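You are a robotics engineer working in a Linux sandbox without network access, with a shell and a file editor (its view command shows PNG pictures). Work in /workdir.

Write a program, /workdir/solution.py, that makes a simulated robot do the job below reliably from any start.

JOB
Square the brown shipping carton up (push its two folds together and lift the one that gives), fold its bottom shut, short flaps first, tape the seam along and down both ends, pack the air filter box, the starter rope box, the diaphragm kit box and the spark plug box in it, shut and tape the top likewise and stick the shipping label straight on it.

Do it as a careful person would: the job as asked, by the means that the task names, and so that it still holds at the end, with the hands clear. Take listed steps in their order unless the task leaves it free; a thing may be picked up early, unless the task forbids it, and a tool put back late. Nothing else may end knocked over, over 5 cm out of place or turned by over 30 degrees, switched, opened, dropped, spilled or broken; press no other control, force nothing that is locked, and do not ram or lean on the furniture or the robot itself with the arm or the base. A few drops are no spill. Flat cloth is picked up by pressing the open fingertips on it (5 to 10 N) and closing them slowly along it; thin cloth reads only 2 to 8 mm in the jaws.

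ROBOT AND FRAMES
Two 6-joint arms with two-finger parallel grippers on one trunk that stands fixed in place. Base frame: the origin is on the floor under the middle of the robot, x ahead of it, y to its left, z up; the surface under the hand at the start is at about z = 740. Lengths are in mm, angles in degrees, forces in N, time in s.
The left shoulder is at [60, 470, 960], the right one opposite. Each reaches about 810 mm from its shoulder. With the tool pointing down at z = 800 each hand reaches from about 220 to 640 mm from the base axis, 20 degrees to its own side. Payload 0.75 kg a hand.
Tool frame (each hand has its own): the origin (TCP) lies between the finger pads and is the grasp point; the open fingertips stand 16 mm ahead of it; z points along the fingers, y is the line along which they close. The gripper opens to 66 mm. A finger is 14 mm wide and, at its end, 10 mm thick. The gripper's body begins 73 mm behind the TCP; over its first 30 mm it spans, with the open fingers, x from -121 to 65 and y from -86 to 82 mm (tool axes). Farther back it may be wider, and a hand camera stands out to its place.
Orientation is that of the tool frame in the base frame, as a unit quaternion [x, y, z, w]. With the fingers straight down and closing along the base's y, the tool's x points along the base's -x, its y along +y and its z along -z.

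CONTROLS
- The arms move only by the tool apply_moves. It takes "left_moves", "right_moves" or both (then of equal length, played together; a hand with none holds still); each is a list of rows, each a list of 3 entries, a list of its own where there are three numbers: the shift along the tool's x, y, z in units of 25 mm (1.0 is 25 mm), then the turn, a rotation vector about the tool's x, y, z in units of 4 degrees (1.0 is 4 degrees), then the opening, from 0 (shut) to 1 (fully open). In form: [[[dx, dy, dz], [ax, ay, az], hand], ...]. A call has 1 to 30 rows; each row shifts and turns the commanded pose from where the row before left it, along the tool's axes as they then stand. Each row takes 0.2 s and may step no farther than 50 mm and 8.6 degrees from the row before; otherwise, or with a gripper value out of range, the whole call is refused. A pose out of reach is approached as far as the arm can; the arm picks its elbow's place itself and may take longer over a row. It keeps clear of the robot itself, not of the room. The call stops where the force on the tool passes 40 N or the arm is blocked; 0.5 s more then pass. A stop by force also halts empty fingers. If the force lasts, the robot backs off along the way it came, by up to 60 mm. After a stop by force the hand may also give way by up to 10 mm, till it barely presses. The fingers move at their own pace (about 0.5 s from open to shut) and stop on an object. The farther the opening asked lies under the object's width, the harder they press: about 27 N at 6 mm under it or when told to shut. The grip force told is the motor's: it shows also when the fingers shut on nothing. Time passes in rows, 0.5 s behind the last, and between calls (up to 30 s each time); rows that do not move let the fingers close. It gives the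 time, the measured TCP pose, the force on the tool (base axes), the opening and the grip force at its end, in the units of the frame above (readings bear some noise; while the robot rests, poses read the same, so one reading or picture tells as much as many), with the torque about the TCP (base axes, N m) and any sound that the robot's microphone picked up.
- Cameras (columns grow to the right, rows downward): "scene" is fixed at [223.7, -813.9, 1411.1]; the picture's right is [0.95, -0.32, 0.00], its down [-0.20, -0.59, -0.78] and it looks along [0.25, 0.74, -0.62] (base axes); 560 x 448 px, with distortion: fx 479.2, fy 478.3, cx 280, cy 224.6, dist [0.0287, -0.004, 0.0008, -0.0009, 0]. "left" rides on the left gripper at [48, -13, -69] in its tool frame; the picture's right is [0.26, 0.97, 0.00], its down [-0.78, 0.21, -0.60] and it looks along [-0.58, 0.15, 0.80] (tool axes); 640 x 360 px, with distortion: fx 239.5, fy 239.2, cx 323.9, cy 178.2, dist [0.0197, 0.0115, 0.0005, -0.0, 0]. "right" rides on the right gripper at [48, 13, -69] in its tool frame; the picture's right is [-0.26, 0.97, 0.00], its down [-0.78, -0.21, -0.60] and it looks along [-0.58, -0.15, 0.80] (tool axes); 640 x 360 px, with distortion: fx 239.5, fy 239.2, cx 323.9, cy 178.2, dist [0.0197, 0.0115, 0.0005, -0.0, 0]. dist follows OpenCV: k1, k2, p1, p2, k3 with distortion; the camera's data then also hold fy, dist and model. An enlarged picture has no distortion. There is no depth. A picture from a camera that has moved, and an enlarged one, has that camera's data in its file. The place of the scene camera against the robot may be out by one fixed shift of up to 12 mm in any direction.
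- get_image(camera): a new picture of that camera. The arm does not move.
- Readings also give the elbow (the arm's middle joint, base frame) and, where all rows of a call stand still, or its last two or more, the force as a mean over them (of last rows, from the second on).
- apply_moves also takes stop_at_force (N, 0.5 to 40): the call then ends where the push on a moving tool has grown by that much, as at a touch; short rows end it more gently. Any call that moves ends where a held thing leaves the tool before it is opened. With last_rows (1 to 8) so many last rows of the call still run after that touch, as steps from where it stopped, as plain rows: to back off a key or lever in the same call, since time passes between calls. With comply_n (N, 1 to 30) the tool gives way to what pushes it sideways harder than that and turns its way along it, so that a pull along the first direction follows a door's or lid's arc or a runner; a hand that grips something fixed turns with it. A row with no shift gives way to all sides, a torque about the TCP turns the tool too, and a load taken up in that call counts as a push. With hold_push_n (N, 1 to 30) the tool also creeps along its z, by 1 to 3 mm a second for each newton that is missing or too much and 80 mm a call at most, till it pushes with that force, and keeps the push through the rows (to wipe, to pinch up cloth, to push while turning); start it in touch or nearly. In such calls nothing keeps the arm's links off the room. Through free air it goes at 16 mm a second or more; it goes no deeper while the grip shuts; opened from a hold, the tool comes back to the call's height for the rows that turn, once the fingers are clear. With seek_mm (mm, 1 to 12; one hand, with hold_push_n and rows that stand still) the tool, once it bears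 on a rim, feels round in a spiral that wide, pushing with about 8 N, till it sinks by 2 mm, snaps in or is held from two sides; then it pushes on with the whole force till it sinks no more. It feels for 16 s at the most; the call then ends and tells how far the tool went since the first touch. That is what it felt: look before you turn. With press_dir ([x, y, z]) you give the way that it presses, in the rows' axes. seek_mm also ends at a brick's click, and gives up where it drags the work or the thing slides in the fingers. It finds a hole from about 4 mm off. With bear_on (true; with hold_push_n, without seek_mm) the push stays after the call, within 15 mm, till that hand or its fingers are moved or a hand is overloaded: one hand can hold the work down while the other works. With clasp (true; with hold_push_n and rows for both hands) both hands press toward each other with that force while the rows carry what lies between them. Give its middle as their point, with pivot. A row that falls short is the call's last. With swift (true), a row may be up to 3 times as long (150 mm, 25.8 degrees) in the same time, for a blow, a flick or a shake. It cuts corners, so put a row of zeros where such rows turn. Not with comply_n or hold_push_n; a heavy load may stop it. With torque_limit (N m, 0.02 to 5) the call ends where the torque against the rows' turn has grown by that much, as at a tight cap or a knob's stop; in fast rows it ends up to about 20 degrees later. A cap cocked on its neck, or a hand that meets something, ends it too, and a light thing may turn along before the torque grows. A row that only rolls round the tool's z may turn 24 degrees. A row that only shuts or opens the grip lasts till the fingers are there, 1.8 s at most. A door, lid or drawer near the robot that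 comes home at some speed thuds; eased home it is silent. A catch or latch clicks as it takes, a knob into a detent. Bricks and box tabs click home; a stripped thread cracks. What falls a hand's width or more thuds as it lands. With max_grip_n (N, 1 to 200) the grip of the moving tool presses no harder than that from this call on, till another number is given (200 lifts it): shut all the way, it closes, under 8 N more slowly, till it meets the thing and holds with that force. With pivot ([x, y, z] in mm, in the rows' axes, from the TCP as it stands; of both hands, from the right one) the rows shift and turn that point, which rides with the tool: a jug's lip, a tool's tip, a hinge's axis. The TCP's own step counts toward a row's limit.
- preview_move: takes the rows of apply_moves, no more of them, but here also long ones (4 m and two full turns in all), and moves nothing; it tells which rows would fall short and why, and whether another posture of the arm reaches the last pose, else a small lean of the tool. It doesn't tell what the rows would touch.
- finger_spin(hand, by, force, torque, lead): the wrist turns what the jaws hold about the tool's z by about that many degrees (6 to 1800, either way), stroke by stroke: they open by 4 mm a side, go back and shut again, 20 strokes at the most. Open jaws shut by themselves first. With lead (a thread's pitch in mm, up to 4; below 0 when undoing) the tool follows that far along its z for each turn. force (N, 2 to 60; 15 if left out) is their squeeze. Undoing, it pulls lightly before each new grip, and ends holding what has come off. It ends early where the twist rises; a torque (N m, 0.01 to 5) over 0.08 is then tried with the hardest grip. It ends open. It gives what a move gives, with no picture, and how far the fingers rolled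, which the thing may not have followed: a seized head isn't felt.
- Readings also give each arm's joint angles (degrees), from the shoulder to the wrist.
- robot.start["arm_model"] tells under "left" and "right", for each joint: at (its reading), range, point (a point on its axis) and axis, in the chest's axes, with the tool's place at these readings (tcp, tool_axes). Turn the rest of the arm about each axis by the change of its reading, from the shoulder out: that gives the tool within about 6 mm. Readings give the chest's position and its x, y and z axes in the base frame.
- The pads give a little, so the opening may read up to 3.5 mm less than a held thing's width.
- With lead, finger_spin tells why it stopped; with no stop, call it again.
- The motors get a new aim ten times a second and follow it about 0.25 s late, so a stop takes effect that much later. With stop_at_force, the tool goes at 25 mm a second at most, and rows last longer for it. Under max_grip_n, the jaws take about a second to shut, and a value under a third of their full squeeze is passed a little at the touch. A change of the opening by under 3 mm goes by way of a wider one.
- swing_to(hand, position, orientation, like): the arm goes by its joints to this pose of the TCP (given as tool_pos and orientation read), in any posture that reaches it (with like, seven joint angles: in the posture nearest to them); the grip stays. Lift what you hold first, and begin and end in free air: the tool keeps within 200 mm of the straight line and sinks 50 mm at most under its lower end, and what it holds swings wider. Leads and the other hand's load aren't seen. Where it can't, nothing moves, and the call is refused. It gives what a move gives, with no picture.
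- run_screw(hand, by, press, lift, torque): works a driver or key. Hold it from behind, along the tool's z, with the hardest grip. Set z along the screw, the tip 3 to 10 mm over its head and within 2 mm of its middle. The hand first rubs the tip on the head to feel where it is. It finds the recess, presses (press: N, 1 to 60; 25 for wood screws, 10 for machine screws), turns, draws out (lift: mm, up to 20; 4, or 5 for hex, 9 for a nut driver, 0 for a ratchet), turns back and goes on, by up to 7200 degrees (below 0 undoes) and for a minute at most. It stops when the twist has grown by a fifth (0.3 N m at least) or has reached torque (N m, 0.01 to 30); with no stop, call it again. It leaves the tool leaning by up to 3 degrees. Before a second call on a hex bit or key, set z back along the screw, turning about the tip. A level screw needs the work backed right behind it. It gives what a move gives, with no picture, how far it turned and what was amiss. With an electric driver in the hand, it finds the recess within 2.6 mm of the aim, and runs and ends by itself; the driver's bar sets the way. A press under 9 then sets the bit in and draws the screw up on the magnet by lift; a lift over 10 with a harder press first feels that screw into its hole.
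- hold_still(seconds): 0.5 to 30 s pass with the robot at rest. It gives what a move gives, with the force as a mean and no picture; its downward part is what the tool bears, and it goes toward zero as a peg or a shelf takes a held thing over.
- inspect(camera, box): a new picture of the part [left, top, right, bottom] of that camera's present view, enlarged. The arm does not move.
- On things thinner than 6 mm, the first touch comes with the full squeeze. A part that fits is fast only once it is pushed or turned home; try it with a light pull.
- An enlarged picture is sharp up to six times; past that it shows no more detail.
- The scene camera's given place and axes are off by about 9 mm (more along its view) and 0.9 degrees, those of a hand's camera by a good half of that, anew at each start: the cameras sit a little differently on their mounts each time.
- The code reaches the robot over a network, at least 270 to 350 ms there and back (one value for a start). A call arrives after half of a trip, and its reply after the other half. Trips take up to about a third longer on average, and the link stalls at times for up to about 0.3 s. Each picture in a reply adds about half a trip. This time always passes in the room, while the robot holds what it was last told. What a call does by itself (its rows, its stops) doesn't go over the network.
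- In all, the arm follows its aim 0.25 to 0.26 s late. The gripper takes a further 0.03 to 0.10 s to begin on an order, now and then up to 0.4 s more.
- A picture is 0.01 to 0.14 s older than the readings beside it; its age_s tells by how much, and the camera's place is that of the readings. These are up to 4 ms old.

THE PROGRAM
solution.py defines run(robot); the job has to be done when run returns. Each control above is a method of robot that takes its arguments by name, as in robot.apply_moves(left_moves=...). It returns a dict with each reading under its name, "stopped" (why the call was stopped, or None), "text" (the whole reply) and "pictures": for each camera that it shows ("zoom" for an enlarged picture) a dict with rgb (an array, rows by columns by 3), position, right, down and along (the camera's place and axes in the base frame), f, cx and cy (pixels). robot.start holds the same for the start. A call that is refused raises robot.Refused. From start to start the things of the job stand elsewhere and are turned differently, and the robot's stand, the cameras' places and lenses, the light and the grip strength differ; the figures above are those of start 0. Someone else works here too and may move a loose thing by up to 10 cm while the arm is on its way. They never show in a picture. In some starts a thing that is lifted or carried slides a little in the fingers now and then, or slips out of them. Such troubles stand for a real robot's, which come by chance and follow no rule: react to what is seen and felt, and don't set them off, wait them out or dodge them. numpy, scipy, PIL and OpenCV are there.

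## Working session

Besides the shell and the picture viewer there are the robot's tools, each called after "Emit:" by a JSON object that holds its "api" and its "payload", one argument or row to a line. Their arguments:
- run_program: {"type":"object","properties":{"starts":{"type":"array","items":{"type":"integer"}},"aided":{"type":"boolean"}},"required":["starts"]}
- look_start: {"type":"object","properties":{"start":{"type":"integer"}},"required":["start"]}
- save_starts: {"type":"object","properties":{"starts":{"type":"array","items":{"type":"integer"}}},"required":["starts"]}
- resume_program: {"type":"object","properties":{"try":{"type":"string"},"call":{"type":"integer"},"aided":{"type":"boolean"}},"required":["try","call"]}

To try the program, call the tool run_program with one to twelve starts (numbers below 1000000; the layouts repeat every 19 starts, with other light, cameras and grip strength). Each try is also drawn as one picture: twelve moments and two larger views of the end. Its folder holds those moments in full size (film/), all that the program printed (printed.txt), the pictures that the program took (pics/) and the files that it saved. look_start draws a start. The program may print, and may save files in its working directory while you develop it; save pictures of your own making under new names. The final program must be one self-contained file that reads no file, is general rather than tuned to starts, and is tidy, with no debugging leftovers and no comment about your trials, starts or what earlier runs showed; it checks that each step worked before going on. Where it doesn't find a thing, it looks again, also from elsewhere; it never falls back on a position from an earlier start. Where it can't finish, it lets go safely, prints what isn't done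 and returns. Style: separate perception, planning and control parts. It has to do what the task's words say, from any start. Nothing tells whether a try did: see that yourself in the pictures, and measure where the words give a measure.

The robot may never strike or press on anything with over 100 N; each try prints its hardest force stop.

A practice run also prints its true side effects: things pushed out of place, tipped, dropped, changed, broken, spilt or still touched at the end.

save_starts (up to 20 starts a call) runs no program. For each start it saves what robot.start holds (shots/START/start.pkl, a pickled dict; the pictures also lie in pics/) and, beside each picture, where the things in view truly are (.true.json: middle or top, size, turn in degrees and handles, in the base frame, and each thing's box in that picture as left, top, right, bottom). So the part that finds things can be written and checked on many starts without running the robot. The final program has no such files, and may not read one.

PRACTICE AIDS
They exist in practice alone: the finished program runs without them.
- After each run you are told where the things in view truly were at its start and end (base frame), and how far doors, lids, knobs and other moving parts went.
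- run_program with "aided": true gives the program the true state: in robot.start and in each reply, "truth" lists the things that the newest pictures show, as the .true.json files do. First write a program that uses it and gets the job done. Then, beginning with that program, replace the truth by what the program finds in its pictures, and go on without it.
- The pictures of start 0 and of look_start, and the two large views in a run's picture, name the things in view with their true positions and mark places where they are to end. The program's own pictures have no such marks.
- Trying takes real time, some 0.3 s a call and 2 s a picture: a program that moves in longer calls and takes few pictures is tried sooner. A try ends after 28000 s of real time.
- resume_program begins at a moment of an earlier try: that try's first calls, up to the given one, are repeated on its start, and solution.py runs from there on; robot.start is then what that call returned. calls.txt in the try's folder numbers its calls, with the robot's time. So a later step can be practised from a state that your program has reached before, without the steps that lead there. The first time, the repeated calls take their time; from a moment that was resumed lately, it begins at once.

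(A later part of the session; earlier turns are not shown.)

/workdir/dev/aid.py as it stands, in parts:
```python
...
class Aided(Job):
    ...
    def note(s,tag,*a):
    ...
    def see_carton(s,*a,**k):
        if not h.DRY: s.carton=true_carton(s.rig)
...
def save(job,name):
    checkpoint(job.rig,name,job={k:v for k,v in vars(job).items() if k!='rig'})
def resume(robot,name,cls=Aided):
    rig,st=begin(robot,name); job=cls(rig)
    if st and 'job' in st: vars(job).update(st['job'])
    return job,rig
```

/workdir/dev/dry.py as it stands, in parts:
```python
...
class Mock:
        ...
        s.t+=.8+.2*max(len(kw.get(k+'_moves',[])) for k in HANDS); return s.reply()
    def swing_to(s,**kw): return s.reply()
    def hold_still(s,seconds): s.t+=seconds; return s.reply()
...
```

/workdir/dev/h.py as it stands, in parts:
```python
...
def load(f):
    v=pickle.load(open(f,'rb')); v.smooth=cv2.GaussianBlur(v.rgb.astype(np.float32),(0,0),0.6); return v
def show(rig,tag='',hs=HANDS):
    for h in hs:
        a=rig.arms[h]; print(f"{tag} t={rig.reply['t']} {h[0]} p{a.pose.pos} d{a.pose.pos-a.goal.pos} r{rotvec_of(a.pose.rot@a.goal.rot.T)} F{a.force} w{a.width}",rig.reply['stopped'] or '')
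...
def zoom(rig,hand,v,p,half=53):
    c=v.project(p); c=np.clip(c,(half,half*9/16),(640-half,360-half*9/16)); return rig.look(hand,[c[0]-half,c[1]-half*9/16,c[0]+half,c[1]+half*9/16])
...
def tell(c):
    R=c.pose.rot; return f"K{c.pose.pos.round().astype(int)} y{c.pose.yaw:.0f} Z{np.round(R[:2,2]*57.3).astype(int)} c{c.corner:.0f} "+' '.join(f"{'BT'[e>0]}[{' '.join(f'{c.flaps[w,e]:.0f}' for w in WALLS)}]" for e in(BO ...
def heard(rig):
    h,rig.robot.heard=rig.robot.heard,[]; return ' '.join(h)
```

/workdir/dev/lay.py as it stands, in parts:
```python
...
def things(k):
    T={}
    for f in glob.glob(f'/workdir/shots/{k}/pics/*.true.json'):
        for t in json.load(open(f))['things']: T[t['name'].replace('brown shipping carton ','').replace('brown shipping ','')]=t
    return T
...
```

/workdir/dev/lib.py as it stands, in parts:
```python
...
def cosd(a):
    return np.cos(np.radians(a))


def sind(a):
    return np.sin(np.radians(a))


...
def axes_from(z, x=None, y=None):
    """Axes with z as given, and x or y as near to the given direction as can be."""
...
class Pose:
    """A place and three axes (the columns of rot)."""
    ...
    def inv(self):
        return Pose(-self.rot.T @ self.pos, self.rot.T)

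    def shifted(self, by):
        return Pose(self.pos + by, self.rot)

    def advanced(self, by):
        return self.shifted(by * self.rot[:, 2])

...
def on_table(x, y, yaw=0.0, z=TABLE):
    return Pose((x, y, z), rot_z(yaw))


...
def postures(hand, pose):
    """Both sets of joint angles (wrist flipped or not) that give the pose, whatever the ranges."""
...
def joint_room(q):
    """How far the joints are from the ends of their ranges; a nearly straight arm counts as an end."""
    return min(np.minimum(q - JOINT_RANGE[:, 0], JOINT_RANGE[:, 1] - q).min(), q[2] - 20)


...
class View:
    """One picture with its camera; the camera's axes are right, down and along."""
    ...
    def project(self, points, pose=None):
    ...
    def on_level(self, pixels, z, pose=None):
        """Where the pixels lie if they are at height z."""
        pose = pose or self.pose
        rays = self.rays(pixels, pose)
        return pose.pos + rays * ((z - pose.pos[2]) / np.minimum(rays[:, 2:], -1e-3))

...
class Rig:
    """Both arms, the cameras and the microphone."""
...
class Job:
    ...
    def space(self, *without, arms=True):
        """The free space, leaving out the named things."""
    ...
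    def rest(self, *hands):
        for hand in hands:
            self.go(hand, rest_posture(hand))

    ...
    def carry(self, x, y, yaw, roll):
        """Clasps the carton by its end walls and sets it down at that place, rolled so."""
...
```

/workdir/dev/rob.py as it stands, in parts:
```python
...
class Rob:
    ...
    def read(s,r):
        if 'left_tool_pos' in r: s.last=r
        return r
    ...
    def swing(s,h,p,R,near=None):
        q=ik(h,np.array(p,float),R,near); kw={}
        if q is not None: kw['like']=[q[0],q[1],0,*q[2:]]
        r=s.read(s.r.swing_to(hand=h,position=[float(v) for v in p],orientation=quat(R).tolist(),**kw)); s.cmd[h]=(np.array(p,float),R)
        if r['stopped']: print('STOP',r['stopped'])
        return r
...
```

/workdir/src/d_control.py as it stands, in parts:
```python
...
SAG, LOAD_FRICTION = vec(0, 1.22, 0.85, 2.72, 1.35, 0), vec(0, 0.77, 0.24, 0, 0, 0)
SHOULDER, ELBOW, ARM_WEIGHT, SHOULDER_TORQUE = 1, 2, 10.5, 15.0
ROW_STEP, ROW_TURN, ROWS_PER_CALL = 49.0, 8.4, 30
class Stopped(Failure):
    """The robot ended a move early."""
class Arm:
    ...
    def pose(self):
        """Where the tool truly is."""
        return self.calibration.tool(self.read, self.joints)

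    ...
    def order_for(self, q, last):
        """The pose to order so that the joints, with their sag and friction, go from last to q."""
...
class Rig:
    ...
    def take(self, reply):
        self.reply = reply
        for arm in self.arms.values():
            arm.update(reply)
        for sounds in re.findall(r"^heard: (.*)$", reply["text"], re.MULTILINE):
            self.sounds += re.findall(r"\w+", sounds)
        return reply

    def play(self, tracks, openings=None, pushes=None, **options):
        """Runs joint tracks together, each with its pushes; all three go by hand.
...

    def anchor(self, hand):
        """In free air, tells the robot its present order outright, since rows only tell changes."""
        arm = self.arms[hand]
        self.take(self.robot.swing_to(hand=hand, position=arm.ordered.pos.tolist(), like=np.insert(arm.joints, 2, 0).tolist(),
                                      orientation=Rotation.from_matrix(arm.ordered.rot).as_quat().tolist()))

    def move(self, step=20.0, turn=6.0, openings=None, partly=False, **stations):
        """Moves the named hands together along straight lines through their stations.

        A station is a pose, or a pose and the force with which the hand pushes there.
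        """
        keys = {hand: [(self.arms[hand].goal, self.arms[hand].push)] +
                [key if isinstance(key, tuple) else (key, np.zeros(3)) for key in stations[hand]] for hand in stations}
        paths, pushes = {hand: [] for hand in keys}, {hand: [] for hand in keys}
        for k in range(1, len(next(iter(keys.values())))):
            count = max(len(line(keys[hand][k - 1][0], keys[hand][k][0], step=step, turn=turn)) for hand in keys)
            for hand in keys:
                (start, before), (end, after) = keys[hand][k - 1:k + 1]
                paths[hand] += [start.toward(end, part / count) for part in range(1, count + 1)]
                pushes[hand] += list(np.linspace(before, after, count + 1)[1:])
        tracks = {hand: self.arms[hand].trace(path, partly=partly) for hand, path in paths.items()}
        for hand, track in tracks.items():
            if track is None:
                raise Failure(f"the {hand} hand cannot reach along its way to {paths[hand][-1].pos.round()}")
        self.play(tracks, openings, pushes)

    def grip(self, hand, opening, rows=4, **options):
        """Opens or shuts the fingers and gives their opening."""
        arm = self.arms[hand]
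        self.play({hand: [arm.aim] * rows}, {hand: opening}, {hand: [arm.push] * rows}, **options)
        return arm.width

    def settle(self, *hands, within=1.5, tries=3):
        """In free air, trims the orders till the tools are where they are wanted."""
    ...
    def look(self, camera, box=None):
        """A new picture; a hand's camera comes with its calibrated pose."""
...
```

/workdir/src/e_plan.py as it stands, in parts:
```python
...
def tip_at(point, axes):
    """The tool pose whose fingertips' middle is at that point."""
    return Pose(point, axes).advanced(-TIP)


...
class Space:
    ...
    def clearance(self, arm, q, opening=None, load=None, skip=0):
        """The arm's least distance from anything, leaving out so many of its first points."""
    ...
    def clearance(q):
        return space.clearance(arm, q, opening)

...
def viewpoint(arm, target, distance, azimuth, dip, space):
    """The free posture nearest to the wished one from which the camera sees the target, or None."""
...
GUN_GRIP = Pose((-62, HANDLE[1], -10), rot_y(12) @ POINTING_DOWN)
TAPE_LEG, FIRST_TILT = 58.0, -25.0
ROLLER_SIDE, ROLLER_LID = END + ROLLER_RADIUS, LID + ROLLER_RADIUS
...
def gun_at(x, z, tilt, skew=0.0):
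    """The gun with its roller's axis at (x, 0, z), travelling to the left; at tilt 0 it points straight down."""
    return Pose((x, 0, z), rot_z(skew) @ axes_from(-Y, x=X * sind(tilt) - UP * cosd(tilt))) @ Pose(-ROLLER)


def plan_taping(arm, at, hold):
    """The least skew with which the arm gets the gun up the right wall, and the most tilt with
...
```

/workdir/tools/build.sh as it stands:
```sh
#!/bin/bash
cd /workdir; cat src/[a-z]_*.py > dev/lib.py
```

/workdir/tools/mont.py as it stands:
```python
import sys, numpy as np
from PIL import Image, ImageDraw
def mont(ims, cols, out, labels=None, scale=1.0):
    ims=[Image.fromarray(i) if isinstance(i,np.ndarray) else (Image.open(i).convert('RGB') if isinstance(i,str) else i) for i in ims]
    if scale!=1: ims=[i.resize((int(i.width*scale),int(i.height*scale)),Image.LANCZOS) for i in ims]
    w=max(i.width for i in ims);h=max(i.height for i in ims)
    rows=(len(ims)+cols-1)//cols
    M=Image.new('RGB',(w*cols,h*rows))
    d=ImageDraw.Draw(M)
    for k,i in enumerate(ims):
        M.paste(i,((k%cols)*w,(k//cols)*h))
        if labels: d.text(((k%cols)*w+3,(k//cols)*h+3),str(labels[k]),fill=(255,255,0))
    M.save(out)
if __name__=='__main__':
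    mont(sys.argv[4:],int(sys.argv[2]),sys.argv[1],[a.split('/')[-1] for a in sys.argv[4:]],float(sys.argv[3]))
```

View /workdir/v/a.png

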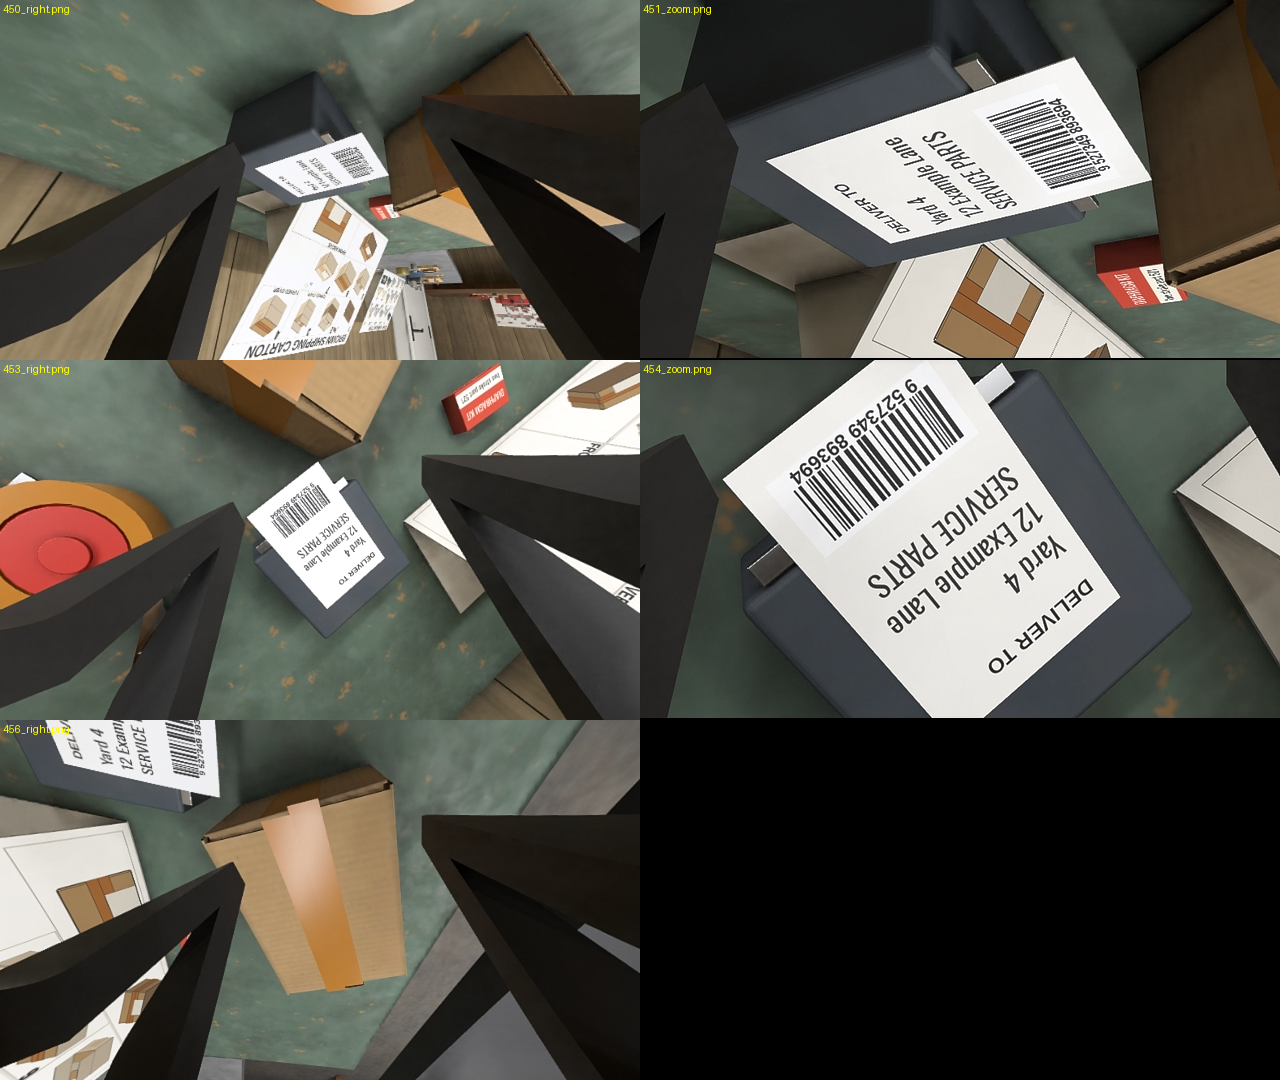

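```bash
cd /workdir; grep -h "heard" runs/051_start14/log.txt | cut -c1-150 | head -30; echo; grep -B1 "heard" runs/052_start14/log.txt | cut -c1-170 | tail -30; python3 - <<'E'
import cv2
a=cv2.imread('runs/053_start14/pics/456_right.png')[30:150,190:410]; b=cv2.imread('runs/053_start14/pics/453_right.png')[0:120,160:380]
cv2.imwrite('v/a.png',cv2.resize(cv2.vconcat([a,b]),None,fx=4,fy=4,interpolation=cv2.INTER_CUBIC))
E
```

```text
   heard: rip
   heard: rip, rip
   heard: rip, rip
   heard: rip, rip, rip
   heard: rip, rip
   heard: rip
   heard: rip
   heard: snap

#350 apply_moves {} rows=[5] t=844.5 L[423.1, -2.3, 861.1] F[-1.1, 0.3, 21.2] w36.0 R[535.1, -249.9, 956.0] F[-1.0, -6.7, -1.2] w22.2 stop=None
   heard: rip
#351 apply_moves {} rows=[10] t=847.4 L[423.1, -2.3, 861.1] F[-1.8, 1.9, 20.5] w36.0 R[533.0, -245.5, 1006.4] F[6.2, -2.1, -9.8] w22.5 stop=None
   heard: snap, rip, snap, rip, rip
--
#353 apply_moves {} rows=[3] t=853.3 L[423.2, -2.2, 861.0] F[-0.8, 0.1, 20.1] w36.0 R[505.9, -167.1, 1049.0] F[-1.0, -3.2, 4.6] w21.9 stop=None
   heard: rip
#354 apply_moves {} rows=[13] t=856.7 L[423.2, -2.2, 861.0] F[-0.3, 0.6, 21.0] w36.0 R[470.8, -85.2, 1054.8] F[-1.9, -4.4, 6.8] w21.8 stop=None
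   heard: rip, rip
--
#357 apply_moves {} rows=[24] t=867.2 L[475.9, 53.3, 863.9] F[-2.5, 0.9, 21.5] w0.0 R[388.4, 86.2, 1052.8] F[-0.9, -6.7, 6.3] w21.8 stop=None
   heard: rip, rip, rip
#358 apply_moves {} rows=[27] t=873.6 L[476.3, 52.9, 864.1] F[-2.1, 1.2, 21.6] w0.0 R[324.0, 211.1, 994.7] F[-2.8, -11.1, -0.8] w21.8 stop=None
   heard: rip, rip
#359 apply_moves {} rows=[3] t=875.0 L[476.3, 52.8, 864.1] F[-1.5, 0.6, 20.9] w0.0 R[323.3, 210.8, 990.0] F[-0.6, 17.7, -7.0] w21.9 stop=None
   heard: rip
#360 apply_moves {} rows=[10] t=877.8 L[476.3, 52.6, 864.1] F[0.0, -0.8, 21.8] w0.0 R[330.0, 210.3, 940.3] F[-3.3, -2.1, -1.2] w22.6 stop=None
   heard: rip, rip, snap, rip
```

View /workdir/v/a.png

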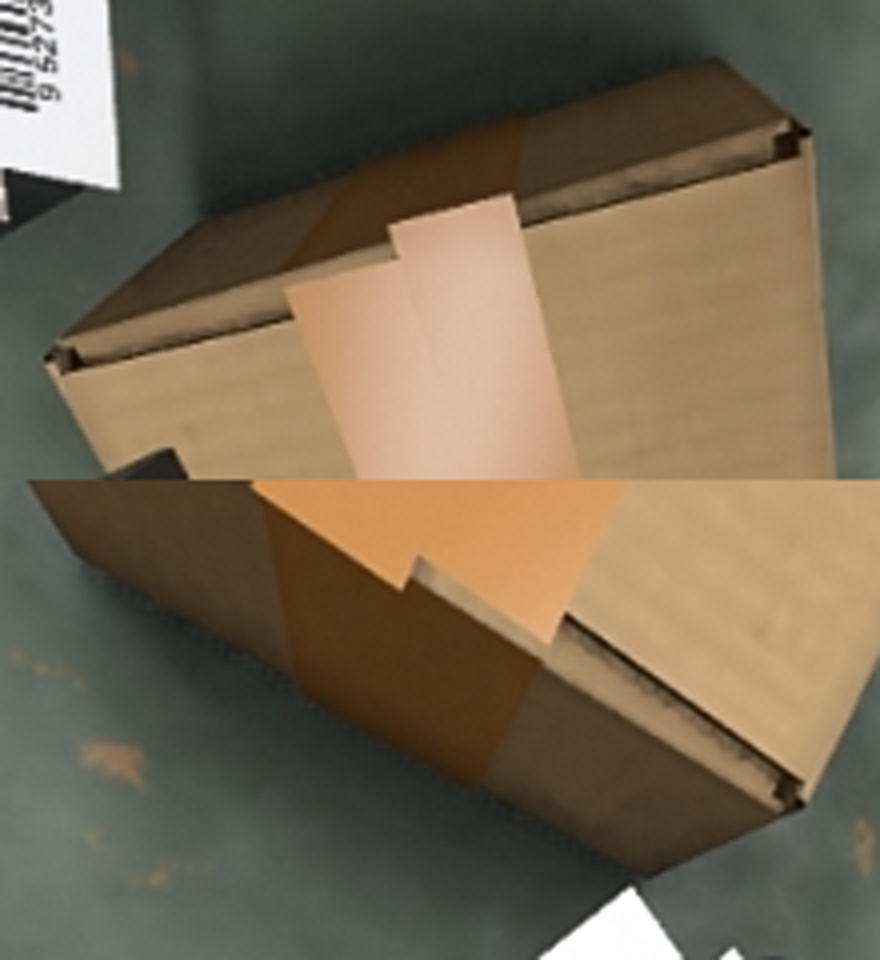

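```bash
cd /workdir; cat > solution.py <<'E'
import sys; sys.path.insert(0,'/workdir/dev')
from aid import *
def run(robot):
    job,rig=resume(robot,'gun3'); job.quiet=False
    arm, at = rig.right, job.carton.standing
    first,(skew,last)=FIRST_TILT,plan_taping(arm, at, job.gun_in_hand)
    def key(x, z, tilt, skew=0.0, push=np.zeros(3)):
        return at @ gun_at(x, z, tilt, skew) @ job.gun_in_hand.inv(), at.rot @ push
    def roller(): return at.inv() @ arm.touch
    side, lid = ROLLER_SIDE, ROLLER_LID
    low, press = LID - TAPE_LEG, -WALL_FORCE * X
    job.go("right", key(side + 30, low + 25, first, skew)[0], like=TAPING_START)
    rig.move(right=[key(side + 18, low, first, skew)]); rig.settle("right")
    rig.move(right=[key(side, low, first, skew), key(side, low, first, skew, press)], step=5)
    wall = roller()[0]; job.note("wall", roller(), arm.width)
    for z in np.arange(low,LID-4,6):
        rig.move(right=[key(wall, z, first, skew, press)], step=6); job.note("up", roller(), arm.width)
    job.go('left',viewpoint(rig.left,job.carton.pose.pos,300,-60,55,job.space()),66) if 0 else None
    rig.move(right=[key(side+30, LID, first, skew)]); job.note('off')
    v=rig.look('scene'); c=v.project(at@vec(END,0,0)); rig.look('scene',[c[0]-46,c[1]-37,c[0]+46,c[1]+37])
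E
```

```text
(no output)
```

Emit:
{"api": "resume_program", "payload": {
  "try": "052_start14",
  "call": 345,
  "aided": true
}}

```text
start 14: the program ran to its end; ended at 861 s after 28 calls; force stops 0; side effects: parcel back top is still touched; parcel front top is still touched; parcel gun is still touched; picture: runs/054_start14/film.png
truly, at the start (base frame, mm): brown shipping carton middle [405.0, 55.0, 742.0], turned -90.0 degrees; air filter box middle [289.0, 320.0, 757.0], turned -90.0 degrees; brown shipping carton inside top [360.0, 55.0, 818.0], turned -90.0 degrees; starter rope box middle [523.0, 217.0, 755.0], turned -177.0 degrees; diaphragm kit box middle [615.0, 103.0, 751.0], turned -94.0 degrees; spark plug box middle [427.0, 308.0, 753.0], turned 22.0 degrees; shipping label middle [605.0, -170.0, 815.0], turned -90.0 degrees; brown shipping carton back bottom flap middle [316.0, -95.0, 751.0], turned to 0.0 degrees (shut 90.0, open 0.0); brown shipping carton back wall middle [405.0, -95.0, 751.0], turned to 178.0 degrees (shut 90.0, open 0.0); brown shipping carton back top flap middle [494.0, -95.0, 751.0], turned to 0.0 degrees (shut 90.0, open 0.0); brown shipping carton front bottom flap middle [316.0, 55.0, 742.0], turned to 0.0 degrees (shut 90.0, open 0.0); brown shipping carton left bottom flap middle [320.0, 90.0, 748.0], turned to 0.0 degrees (shut 90.0, open 0.0); brown shipping carton left wall middle [405.0, 90.0, 748.0], turned to 2.0 degrees (shut 90.0, open 0.0); brown shipping carton front top flap middle [494.0, 55.0, 742.0], turned to 0.0 degrees (shut 90.0, open 0.0); brown shipping carton left top flap middle [490.0, 90.0, 748.0], turned to 0.0 degrees (shut 90.0, open 0.0); red tape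 gun middle [449.0, -346.0, 769.0], turned 10.0 degrees
truly, at the end (base frame, mm): brown shipping carton middle [507.0, -4.0, 792.0], turned -65.0 degrees; air filter box middle [456.0, -75.0, 764.0], turned 115.0 degrees; starter rope box middle [419.0, 3.0, 762.0], turned 115.0 degrees; diaphragm kit box middle [615.0, 103.0, 751.0], turned -94.0 degrees; spark plug box middle [456.0, -75.0, 794.0], turned 116.0 degrees; shipping label middle [605.0, -170.0, 815.0], turned -90.0 degrees; brown shipping carton left top flap middle [409.0, 29.0, 839.0], turned to 90.0 degrees (shut 90.0, open 0.0); brown shipping carton back top flap middle [405.0, -58.0, 843.0], turned to 90.3 degrees (shut 90.0, open 0.0); brown shipping carton front top flap middle [472.0, -20.0, 843.0], turned to 90.3 degrees (shut 90.0, open 0.0); red tape gun middle [546.0, -282.0, 956.0], turned 107.0 degrees; brown shipping carton left wall middle [392.0, 63.0, 792.0], turned to 87.5 degrees (shut 90.0, open 0.0); brown shipping carton back wall middle [370.0, -74.0, 792.0], turned to 92.5 degrees (shut 90.0, open 0.0); brown shipping carton right top flap middle [468.0, -106.0, 839.0], turned to 90.0 degrees (shut 90.0, open 0.0); brown shipping carton right bottom flap middle [468.0, -106.0, 745.0], turned to 89.7 degrees (shut 90.0, open 0.0); brown shipping carton right wall middle [485.0, -140.0, 792.0], turned to 87.5 degrees (shut 90.0, open 0.0); label feeder middle [631.0, -170.0, 777.0], turned -90.0 degrees
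truly, parts that move: brown shipping carton back bottom flap turns from 90 (shut) to 0 (open) degrees: 0 at the start, 0 to 0 on the way, 0 at the end; brown shipping carton back wall turns from 90 (shut) to 0 (open) degrees: 178 at the start, 92.5 to 178 on the way, 92.5 at the end; brown shipping carton back top flap turns from 90 (shut) to 0 (open) degrees: 0 at the start, 0 to 90.3 on the way, 90.3 at the end; brown shipping carton front bottom flap turns from 90 (shut) to 0 (open) degrees: 0 at the start, 0 to 0 on the way, 0 at the end; brown shipping carton left bottom flap turns from 90 (shut) to 0 (open) degrees: 0 at the start, 0 to 0 on the way, 0 at the end; brown shipping carton left wall turns from 90 (shut) to 0 (open) degrees: 2 at the start, 2 to 87.5 on the way, 87.5 at the end; brown shipping carton front top flap turns from 90 (shut) to 0 (open) degrees: 0 at the start, 0 to 90.3 on the way, 90.3 at the end; brown shipping carton left top flap turns from 90 (shut) to 0 (open) degrees: 0 at the start, 0 to 90 on the way, 90 at the end
resumed 052_start14/ck_gun3.pkl
wall [124.5  -0.5  -5.5] 22.0 true [127.   6.   0.] grip off [0. 6. 7.] tw [ 0.3 -0.6 -0.1] K[439 -39 792] y-65 Z[0 0] c88 [ 0. -7. -2.] 350:rip
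up [122.3   0.   -4.3] 22.0 true [125.   7.   2.] grip off [1. 6. 7.] tw [ 0.4 -0.3 -0.1] K[439 -39 792] y-65 Z[0 0] c88 [-0. -8. -1.] 352:snap, rip
up [118.8  -1.    0.7] 22.4 true [125.   5.   4.] grip off [1. 5. 6.] tw [ 0.3 -1.6 -0.1] K[439 -39 792] y-65 Z[0 0] c88 [  8.  -2. -10.] 354:snap, rip
up [117.8  -2.1   6.8] 22.4 true [125.   5.   9.] grip off [1. 6. 6.] tw [ 0.3 -1.9 -0.1] K[439 -39 792] y-65 Z[0 0] c88 [  8.  -2. -10.] 
up [116.9  -2.   13.2] 22.3 true [127.   6.  13.] grip off [0. 5. 6.] tw [ 0.6 -3.  -0.2] K[439 -39 792] y-65 Z[0 0] c88 [  7.  -2. -10.] 358:rip
up [116.   -2.3  20. ] 22.6 true [127.   6.  19.] grip off [0. 6. 6.] tw [ 0.6 -3.2 -0.2] K[439 -39 792] y-65 Z[0 0] c88 [  7.  -1. -10.] 
up [114.7  -2.6  26. ] 22.7 true [125.   7.  26.] grip off [0. 6. 6.] tw [ 0.9 -2.9 -0.3] K[439 -39 792] y-65 Z[0 0] c88 [ 7. -2. -9.] 
up [114.   -2.9  31.7] 22.8 true [126.   6.  32.] grip off [1. 6. 7.] tw [ 0.8 -3.4 -0.2] K[439 -39 792] y-65 Z[0 0] c88 [ 7. -2. -9.] 
up [113.5  -2.6  39.4] 22.8 true [125.   4.  39.] grip off [1. 6. 6.] tw [ 0.  -3.3 -0.1] K[439 -39 792] y-65 Z[0 0] c88 [  7.  -2. -11.] 366:rip
up [113.4  -3.6  42.8] 22.8 true [125.   4.  42.] grip off [0. 6. 6.] tw [ 0.3 -3.4 -0.1] K[439 -39 792] y-65 Z[0 0] c88 [ 5. -3. -9.] 
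off true [161.   9.  57.] grip off [-1.  6.  5.] tw [ 0.9 -0.6 -0.3] K[439 -39 792] y-65 Z[0 0] c88 [ 5.  3. -9.]
```

```bash
cd /workdir; sed -i 's/^TAPE_LEG, FIRST_TILT = 58.0/TAPE_LEG, FIRST_TILT = 48.0/' src/e_plan.py; sh tools/build.sh; cd dev; cat > t_lab.py <<'E'
from h import *
import json
R='/workdir/runs/053_start14/'
for vn,zn,pts in(('lab1','454_zoom',dict(c1=(83,120),c2=(479,238),c3=(345,352),barL0=(107,208),barL1=(122,226),barR0=(365,4),barR1=(375,19),fR=(400,10),fRb=(551,250),fL=(104,245))),('lab0','451_zoom',dict(c0=(435,58),c1=(511,182),c2=(252,243),c3=(127,161),bar0=(338,53),bar1=(316,60),f0=(292,45)))):
    v=load(R+vn+'.view'); j=json.load(open(R+'pics/'+zn+'.json')); 
    j={**j,**j.get('camera',{})} if isinstance(j.get('camera'),dict) else j
    j['rgb']=cv2.imread(R+'pics/'+zn+'.png'); z=View(j); z.pose=v.pose@v.told.inv()@z.told
    L=on_table(605,-170,-90,815)
    for k,p in pts.items(): print(k,L.inv()@z.on_level(np.array([p],float),815)[0])
E
python3 t_lab.py; grep -A14 '"shipping label"' ../shots/14/pics/*scene.true.json | head -5; python3 -c "
from lay import *
print(things(14)['shipping label'])"
```

```text
c1 [ 42.9 -60.7   0. ]
c2 [-31.8  54.1   0. ]
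c3 [29.2 52.3  0. ]
barL0 [ 54.7 -37.    0. ]
barL1 [ 55. -30.   0.]
barR0 [-45.1 -35.    0. ]
barR1 [-45.  -29.3   0. ]
fR [-53.5 -26.4   0. ]
fRb [-51.2  77.8   0. ]
fL [ 62.6 -29.1   0. ]
c0 [ 43.7 -61.5   0. ]
c1 [-32.8 -60.    0. ]
c2 [-31.3  52.5   0. ]
c3 [44.2 52.6  0. ]
bar0 [ 58.4 -39.    0. ]
bar1 [ 58.8 -32.2   0. ]
f0 [ 67.3 -29.6   0. ]
{"time_s": 0.0, "things": [{"name": "brown shipping carton", "centre": [405.0, 55.0, 742.0], "size": [220.0, 101.0, 4.0], "yaw": -90.0, "tilt": 0, "foot_top_z": [740.0, 743.0], "box": [291, 258, 340, 273]}, {"name": "air filter box", "centre": [289.0, 320.0, 757.0], "size": [84.0, 56.0, 34.0], "yaw": -90.0, "tilt": 0, "foot_top_z": [740.0, 774.0], "box": [321, 300, 369, 354]}, {"name": "brown shipping carton inside", "top": [360.0, 55.0, 818.0], "size": [208.0, 138.0], "yaw": -90.0}, {"name": "starter rope box", "centre": [523.0, 217.0, 755.0], "size": [66.0, 54.0, 30.0], "yaw": -177.0, "tilt": 0, "foot_top_z": [740.0, 770.0], "box": [229, 244, 270, 278]}, {"name": "diaphragm kit box", "centre": [615.0, 103.0, 751.0], "size": [72.0, 48.0, 22.0], "yaw": -94.0, "tilt": 0, "foot_top_z": [740.0, 762.0], "box": [218, 208, 253, 237]}, {"name": "spark plug box", "centre": [427.0, 308.0, 753.0], "size": [88.0, 26.0, 26.0], "yaw": 22.0, "tilt": 0, "foot_top_z": [740.0, 766.0], "box": [251, 292, 299, 312]}, {"name": "shipping label", "centre": [605.0, -170.0, 815.0], "size": [76.0, 114.0, 0.0], "yaw": -90.0, "tilt": 0, "foot_top_z": [814.0, 816.0], "box": [272, 138, 315, 156]}, {"name": "brown shipping carton back bottom flap", "centre": [316.0, -95.0, 751.0], "handles": [[286.0, -131.0, 751.0]], "moves": "turns", "axis": [0.0, -1.0, 0.0], "pivot": [354.0, -95.0, 751.0], "now": 0.0, "shut_open": [90.0, 0.0], "box": [362, 181, 419, 237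]}, {"name": "brown shipping carton back wall", "centre": [405.0, -95.0, 751.0], "moves": "turns", "axis": [-1.0, 0.0, 0.0], "pivot": [405.0, -205.0, 749.0], "now": 178.0, "shut_open": [90.0, 0.0], "box": [317, 172, 389, 229]}, {"name": "brown shipping carton back top flap", "centre": [494.0, -95.0, 751.0], "handles": [[524.0, -95.0, 751.0]], "moves": "turns", "axis": [0.0, 1.0, 0.0], "pivot": [456.0, -95.0, 751.0], "now": 0.0, "shut_open": [90.0, 0.0], "box": [287, 167, 348, 217]}, {"name": "brown shipping carton front bottom flap", "centre": [316.0, 55.0, 742.0], "handles": [[286.0, 91.0, 742.0]], "moves": "turns", "axis": [0.0, 1.0, 0.0], "pivot": [354.0, 55.0, 742.0], "now": 0.0, "shut_open": [90.0, 0.0], "box": [340, 223, 403, 282]}, {"name": "brown shipping carton left bottom flap", "centre": [320.0, 90.0, 748.0], "handles": [[290.0, 66.0, 749.0]], "moves": "turns", "axis": [0.0, -1.0, 0.03], "pivot": [358.0, 90.0, 748.0], "now": 0.0, "shut_open": [90.0, 0.0], "box": [337, 229, 394, 279]}, {"name": "brown shipping carton left wall", "centre": [405.0, 90.0, 748.0], "moves": "turns", "axis": [-1.0, 0.0, 0.0], "pivot": [405.0, 15.0, 749.0], "now": 2.0, "shut_open": [90.0, 0.0], "box": [293, 218, 360, 270]}, {"name": "brown shipping carton front top flap", "centre": [494.0, 55.0, 742.0], "handles": [[524.0, 55.0, 742.0]], "moves": "turns", "axis": [0.0, -1.0, 0.0], "pivot": [456.0, 55.0, 742.0], "now": 0.0, "shut_open": [90.0, 0.0], "box": [260, 211, 317, 258]}, {"name": "brown shipping carton left top flap", "centre": [490.0, 90.0, 748.0], "handles": [[520.0, 90.0, 748.0]], "moves": "turns", "axis": [0.0, 1.0, -0.03], "pivot": [452.0, 90.0, 748.0], "now": 0.0, "shut_open": [90.0, 0.0], "box": [261, 211, 319, 258]}, {"name": "red tape gun", "centre": [449.0, -346.0, 769.0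], "size": [307.0, 125.0, 58.0], "yaw": 10.0, "tilt": 0, "foot_top_z": [740.0, 798.0], "handles": [[360.0, -379.0, 769.0]], "box": [315, 119, 428, 161]}]}
{'name': 'shipping label', 'centre': [605.0, -170.0, 815.0], 'size': [76.0, 114.0, 0.0], 'yaw': -90.0, 'tilt': 0, 'foot_top_z': [814.0, 816.0]}
```

```bash
cd /workdir; cat > solution.py <<'E'
import sys; sys.path.insert(0,'/workdir/dev')
from aid import *
def lab(rig,tag):
    t=rig.robot.truth['shipping label']; print(tag,'shipping label' in rig.robot.fresh,t['centre'],t['size'],t['yaw'],t['tilt'],t['foot_top_z'],'w',rig.right.width,rig.right.force,heard(rig))
def run(robot):
    job,rig=resume(robot,'taped3'); job.quiet=True
    job.carry(400,100,-90,0); job.see_carton(); print(tell(job.carton)); job.rest('left','right'); save(job,'lspot')
    L=job.label; P=30; arm=rig.right
    z=Y*cosd(P)-UP*sind(P)
    best=[]
    for s in (1,-1):
        g=L@tip_at(vec(0,-33,0)-9*z,axes_from(z,x=s*X))
        for q in postures('right',g.advanced(-40)):
            if joint_room(q)>5: best.append((job.space('feeder').clearance(arm,q,50),g,q)); print(s,q,best[-1][0])
    _,g,q=max(best,key=lambda b:min(b[0],30)-0.02*np.abs(b[2]-UPRIGHT_WRIST).sum())
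    job.go('left',viewpoint(rig.left,L@vec(0,-30,20),260,-90,30,job.space()),66)
    job.go('right',g.advanced(-40),50,like=q); rig.settle('right')
    def see(tag):
        v=rig.look('left'); lab(rig,tag); zoom(rig,'left',v,arm.pose@vec(0,0,40),100)
    rig.move(right=[g],step=8); show(rig,'at',['right']); see('at')
    rig.grip('right',0,rows=5); see('shut')
    rig.move(right=[g.shifted(L.rot@vec(0,7,25))],step=5); see('half')
    rig.move(right=[g.shifted(L.rot@vec(0,13,50)),g.shifted(L.rot@vec(0,13,75))],step=5); see('peeled')
    rig.move(right=[g.shifted(L.rot@vec(0,-20,150))],step=10); see('up')
    job.g=g; save(job,'lheld')
E
cd dev; python3 dry.py 053_start14 taped3 | cut -c1-150
```

```text
resumed 053_start14/ck_taped3.pkl
K[400 100 793] y-90 Z[0 0] c88 B[90 90 90 90] T[90 90 90 90]
CK lspot 000_start14 call 401 t 956.3
1 [  46.7   34.   105.4 -101.3   40.    42.6] 53.282571054558126
1 [  46.7   34.   105.4   78.7  -40.  -137.4] 53.28257105455811
-1 [  46.7   34.   105.4 -101.3   40.  -137.4] 71.25386608210704
-1 [ 46.7  34.  105.4  78.7 -40.   42.6] 71.25386608210704
at t=971.3 r p[ 551.4 -171.1  823.3] d[ 1.1 -1.1 -4.2] r[-0.4  0.4  0.2] F[0. 0. 0.] w50.0 
at True [605.0, -170.0, 815.0] [76.0, 114.0, 0.0] -90.0 0 [814.0, 816.0] w 50.0 [0. 0. 0.] 
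shut True [605.0, -170.0, 815.0] [76.0, 114.0, 0.0] -90.0 0 [814.0, 816.0] w 0.0 [0. 0. 0.] 
half True [605.0, -170.0, 815.0] [76.0, 114.0, 0.0] -90.0 0 [814.0, 816.0] w 0.0 [0. 0. 0.] 
peeled True [605.0, -170.0, 815.0] [76.0, 114.0, 0.0] -90.0 0 [814.0, 816.0] w 0.0 [0. 0. 0.] 
up True [605.0, -170.0, 815.0] [76.0, 114.0, 0.0] -90.0 0 [814.0, 816.0] w 0.0 [0. 0. 0.] 
CK lheld 000_start14 call 422 t 981.2
dry ok, t 56 call 388
```

Emit:
{"api": "resume_program", "payload": {
  "try": "053_start14",
  "call": 388,
  "aided": true
}}

```text
start 14: the program crashed; ended at 953 s after 12 calls; force stops 0; side effects: none; picture: runs/055_start14/film.png
truly, at the start (base frame, mm): brown shipping carton middle [405.0, 55.0, 742.0], turned -90.0 degrees; air filter box middle [289.0, 320.0, 757.0], turned -90.0 degrees; brown shipping carton inside top [360.0, 55.0, 818.0], turned -90.0 degrees; starter rope box middle [523.0, 217.0, 755.0], turned -177.0 degrees; diaphragm kit box middle [615.0, 103.0, 751.0], turned -94.0 degrees; spark plug box middle [427.0, 308.0, 753.0], turned 22.0 degrees; shipping label middle [605.0, -170.0, 815.0], turned -90.0 degrees; brown shipping carton back bottom flap middle [316.0, -95.0, 751.0], turned to 0.0 degrees (shut 90.0, open 0.0); brown shipping carton back wall middle [405.0, -95.0, 751.0], turned to 178.0 degrees (shut 90.0, open 0.0); brown shipping carton back top flap middle [494.0, -95.0, 751.0], turned to 0.0 degrees (shut 90.0, open 0.0); brown shipping carton front bottom flap middle [316.0, 55.0, 742.0], turned to 0.0 degrees (shut 90.0, open 0.0); brown shipping carton left bottom flap middle [320.0, 90.0, 748.0], turned to 0.0 degrees (shut 90.0, open 0.0); brown shipping carton left wall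 middle [405.0, 90.0, 748.0], turned to 2.0 degrees (shut 90.0, open 0.0); brown shipping carton front top flap middle [494.0, 55.0, 742.0], turned to 0.0 degrees (shut 90.0, open 0.0); brown shipping carton left top flap middle [490.0, 90.0, 748.0], turned to 0.0 degrees (shut 90.0, open 0.0); red tape gun middle [449.0, -346.0, 769.0], turned 10.0 degrees
truly, at the end (base frame, mm): brown shipping carton middle [474.0, 103.0, 792.0], turned -92.0 degrees; air filter box middle [397.0, 62.0, 764.0], turned 88.0 degrees; starter rope box middle [399.0, 149.0, 762.0], turned 88.0 degrees; diaphragm kit box middle [615.0, 103.0, 751.0], turned -94.0 degrees; spark plug box middle [397.0, 62.0, 794.0], turned 89.0 degrees; shipping label middle [605.0, -170.0, 815.0], turned -90.0 degrees; brown shipping carton right wall middle [393.0, -9.0, 792.0], turned to 87.5 degrees (shut 90.0, open 0.0); brown shipping carton right top flap middle [393.0, 29.0, 839.0], turned to 89.9 degrees (shut 90.0, open 0.0); brown shipping carton right bottom flap middle [393.0, 29.0, 745.0], turned to 89.7 degrees (shut 90.0, open 0.0); brown shipping carton back top flap middle [359.0, 101.0, 843.0], turned to 90.2 degrees (shut 90.0, open 0.0); brown shipping carton front top flap middle [436.0, 105.0, 843.0], turned to 90.3 degrees (shut 90.0, open 0.0); brown shipping carton back wall middle [321.0, 103.0, 792.0], turned to 92.5 degrees (shut 90.0, open 0.0); brown shipping carton back bottom flap middle [359.0, 101.0, 742.0], turned to 90.0 degrees (shut 90.0, open 0.0); brown shipping carton left top flap middle [402.0, 177.0, 839.0], turned to 89.9 degrees (shut 90.0, open 0.0); label feeder middle [631.0, -170.0, 777.0], turned -90.0 degrees; brown shipping carton left wall middle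 [402.0, 215.0, 792.0], turned to 87.5 degrees (shut 90.0, open 0.0)
truly, parts that move: brown shipping carton back bottom flap turns from 90 (shut) to 0 (open) degrees: 0 at the start, 0 to 90 on the way, 90 at the end; brown shipping carton back wall turns from 90 (shut) to 0 (open) degrees: 178 at the start, 92.5 to 178 on the way, 92.5 at the end; brown shipping carton back top flap turns from 90 (shut) to 0 (open) degrees: 0 at the start, 0 to 90.3 on the way, 90.2 at the end; brown shipping carton front bottom flap turns from 90 (shut) to 0 (open) degrees: 0 at the start, 0 to 0 on the way, 0 at the end; brown shipping carton left bottom flap turns from 90 (shut) to 0 (open) degrees: 0 at the start, 0 to 0 on the way, 0 at the end; brown shipping carton left wall turns from 90 (shut) to 0 (open) degrees: 2 at the start, 2 to 87.5 on the way, 87.5 at the end; brown shipping carton front top flap turns from 90 (shut) to 0 (open) degrees: 0 at the start, 0 to 90.3 on the way, 90.3 at the end; brown shipping carton left top flap turns from 90 (shut) to 0 (open) degrees: 0 at the start, 0 to 90 on the way, 89.9 at the end
resumed 053_start14/ck_taped3.pkl
K[398 103 792] y-92 Z[0 0] c88 B[90 90 90 90] T[90 90 90 90]
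SHORT 399  the arm can: row 10 (row 10: the arm can't take that pose from this posture; short by 6.0 mm and 2.0 degrees)
Traceback (most recent call last):
  File "solution.py", line 7, in run
    job.carry(400,100,-90,0); job.see_carton(); print(tell(job.carton)); job.rest('left','right'); save(job,'lspot')
                                                                         ~~~~~~~~^^^^^^^^^^^^^^^^
  File "/workdir/dev/lib.py", line 1223, in rest
    self.go(hand, rest_posture(hand))
    ~~~~~~~^^^^^^^^^^^^^^^^^^^^^^^^^^
  File "/workdir/dev/lib.py", line 1219, in go
    self.rig.play({hand: track}, None if opening is None else {hand: opening})
    ~~~~~~~~~~~~~^^^^^^^^^^^^^^^^^^^^^^^^^^^^^^^^^^^^^^^^^^^^^^^^^^^^^^^^^^^^^
  File "/workdir/dev/lib.py", line 724, in play
    raise Stopped(stopped)
lib.Stopped: left hand out of reach, approached as far as the arm can: row 10 (row 10: the arm can't take that pose from this posture; short by 6.0 mm and 2.0 degrees)
```

```bash
cd /workdir; python3 tools/mont.py v/a.png 2 0.9 $(ls runs/055_start14/pics/*zoom.png | tail -5)
```

```text
ls: cannot access 'runs/055_start14/pics/*zoom.png': No such file or directory
Traceback (most recent call last):
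  File "/workdir/tools/mont.py", line 15, in <module>
    mont(sys.argv[4:],int(sys.argv[2]),sys.argv[1],[a.split('/')[-1] for a in sys.argv[4:]],float(sys.argv[3]))
    ~~~~^^^^^^^^^^^^^^^^^^^^^^^^^^^^^^^^^^^^^^^^^^^^^^^^^^^^^^^^^^^^^^^^^^^^^^^^^^^^^^^^^^^^^^^^^^^^^^^^^^^^^^^
  File "/workdir/tools/mont.py", line 6, in mont
    w=max(i.width for i in ims);h=max(i.height for i in ims)
ValueError: max() iterable argument is empty
```

View /workdir/v/a.png

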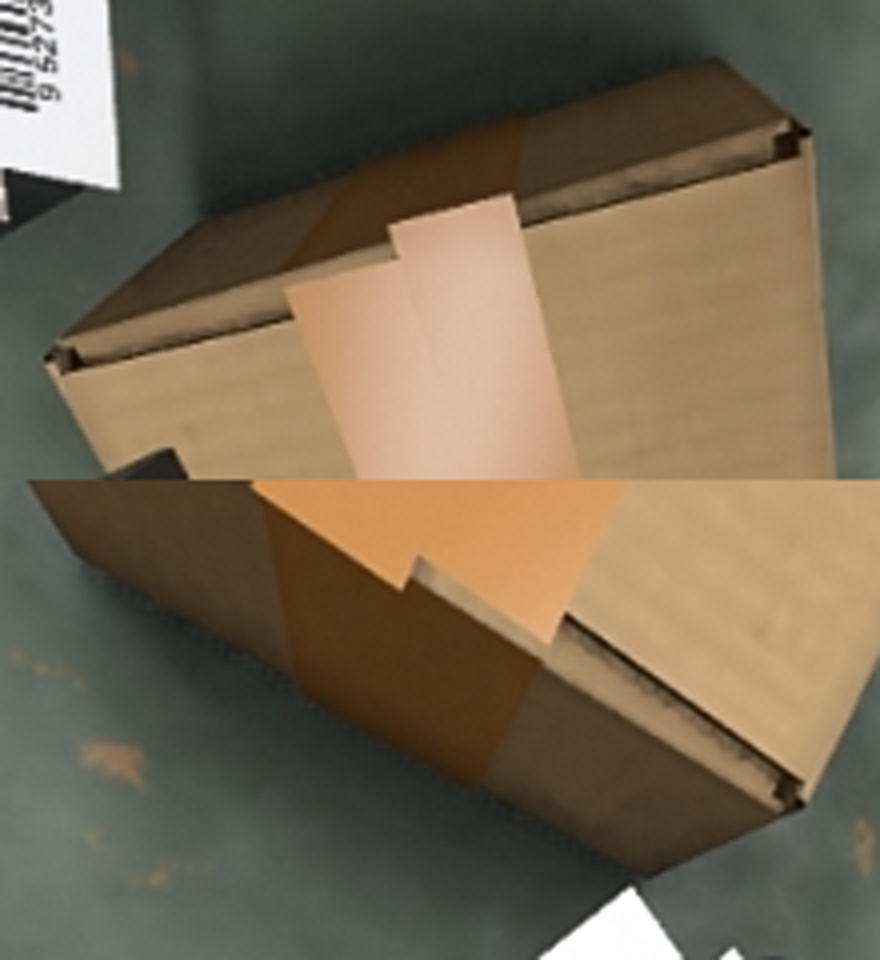

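```bash
cd /workdir; tail -4 runs/055_start14/log.txt | cut -c1-400; tail -3 runs/055_start14/calls.txt | cut -c1-300; cd dev; cat > dry3.py <<'E'
import lib,numpy as np
_p=lib.Rig.play
def p(s,tracks,*a,**k):
    for h,t in tracks.items():
        if len(tracks)==1 and len(t)>6: print(h,len(t),*[q.round().astype(int) for q in [s.arms[h].aim]+t[len(t)//4::max(1,len(t)//4)]+t[-1:]])
    return _p(s,tracks,*a,**k)
lib.Rig.play=p
import runpy,sys
runpy.run_path('dry.py')
E
python3 dry3.py 053_start14 taped3 | cut -c1-230 | head -8
```

```text
#398 get_image {'camera': 'scene'}
#399 apply_moves {} rows=[21] t=951.5 L[545.5, 452.1, 899.6] F[0.9, 1.7, -2.8] w40.1 R[394.6, -49.5, 818.7] F[3.0, 3.2, -3.5] w39.8 stop=None
   left hand out of reach, approached as far as the arm can: row 10 (row 10: the arm can't take that pose from this posture; short by 6.0 mm and 2.0 degrees)
#400 apply_moves {} rows=[1] t=952.5 L[545.3, 452.7, 899.9] F[1.8, 1.3, -1.7] w40.1 R[395.0, -50.0, 818.7] F[3.5, 2.8, -4.7] w39.8 stop=None
398 948.2 s get_image
399 951.5 s apply_moves
400 952.5 s apply_moves
resumed 053_start14/ck_taped3.pkl
left 15 [ -2 -15 110   0  85  -2] [ 10  -3 115  -4  52  -4] [ 20   6 119  -7  27  -6] [ 30  15 123 -10   1  -8] [ 39  24 127 -13 -25 -10] [ 45  30 129 -15 -41 -11]
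right 23 [ 16  23 106   1  63   5] [ 16  21  99  12  71 -23] [ 16  26  94  25  69 -58] [ 17  32  88  39  67 -94] [  17   37   83   53   65 -130] [  17   44   84   56   61 -137]
K[400 100 793] y-90 Z[0 0] c88 B[90 90 90 90] T[90 90 90 90]
left 21 [  7  31 128 -88 -58   8] [  5  20 123 -67 -24   5] [  3  10 119 -47   8   3] [  0  -2 115 -25  45   1] [ -2 -15 110   0  85  -2] [ -2 -15 110   0  85  -2]
right 18 [  42   32  107   94   24 -139] [ 25  14 108  57  48 -85] [ 14   2 109  34  63 -52] [  6  -6 109  17  74 -27] [ -1 -13 110   3  83  -7] [ -2 -15 110   0  85  -2]
CK lspot 000_start14 call 401 t 956.3
1 [  46.7   34.   105.4 -101.3   40.    42.6] 53.282571054558126
```

```bash
cd /workdir; python3 - <<'E'
p='src/d_control.py'; s=open(p).read()
a=s.index('    def anchor(self, hand):'); b=s.index('    def move(self')
s=s[:a]+'''    def swing(self, hand, q):
        """A short move by the joints, through free air. It tells the order outright, where rows only tell changes."""
        arm = self.arms[hand]
        arm.ordered = arm.order_for(q, arm.stand)
        reply = self.take(self.robot.swing_to(hand=hand, position=arm.ordered.pos.tolist(), like=np.insert(q, 2, 0).tolist(),
                                              orientation=Rotation.from_matrix(arm.ordered.rot).as_quat().tolist()))
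        if reply["stopped"]:
            arm.ordered, arm.aim = arm.read, arm.stand
            raise Stopped(reply["stopped"])

    def travel(self, hand, track, opening=None):
        """Runs a joint track through free air. Rows cannot steer a nearly straight wrist, so it swings across there."""
        openings = None if opening is None else {hand: opening}
        stretches = [(straight, list(part)) for straight, part in itertools.groupby(track, key=lambda q: abs(q[WRIST]) < 11)]
        for k, (straight, part) in enumerate(stretches):
            if not straight:
                self.play({hand: part}, openings)
            else:
                self.swing(hand, stretches[k + 1][1][0] if k + 1 < len(stretches) else part[-1])
        if stretches[-1][0]:
            self.play({hand: track[-1:]}, openings)

'''+s[b:]
s=s.replace("SHOULDER, ELBOW, ARM_WEIGHT, SHOULDER_TORQUE = 1, 2, 10.5, 15.0","SHOULDER, ELBOW, WRIST = 1, 2, 4\nARM_WEIGHT, SHOULDER_TORQUE = 10.5, 15.0")
open(p,'w').write(s)
p='src/f_job.py'; s=open(p).read()
s=s.replace("self.rig.play({hand: track}, None if opening is None else {hand: opening})","self.rig.travel(hand, track, opening)")
open(p,'w').write(s)
p='dev/dry.py'; s=open(p).read()
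s=s.replace("def swing_to(s,**kw): return s.reply()","def swing_to(s,hand,position,orientation,like): s.cmd[hand]=Pose(position,Rotation.from_quat(orientation).as_matrix()); s.q[hand]=np.delete(like,2); s.t+=1.5; return s.reply()")
open(p,'w').write(s)
E
sh tools/build.sh; cd dev;  python3 dry.py 053_start14 taped3 | tail -1; cd ..; cat > tools/last.sh <<'E'
#!/bin/bash
# montage of the last run's pictures: last.sh pattern count cols scale
cd /workdir; d=$(ls -d runs/* | tail -1); rm -f v/a.png; python3 tools/mont.py v/a.png $3 $4 $(ls $d/pics/*$1.png | tail -$2)
E
```

```text
dry ok, t 59 call 388
```

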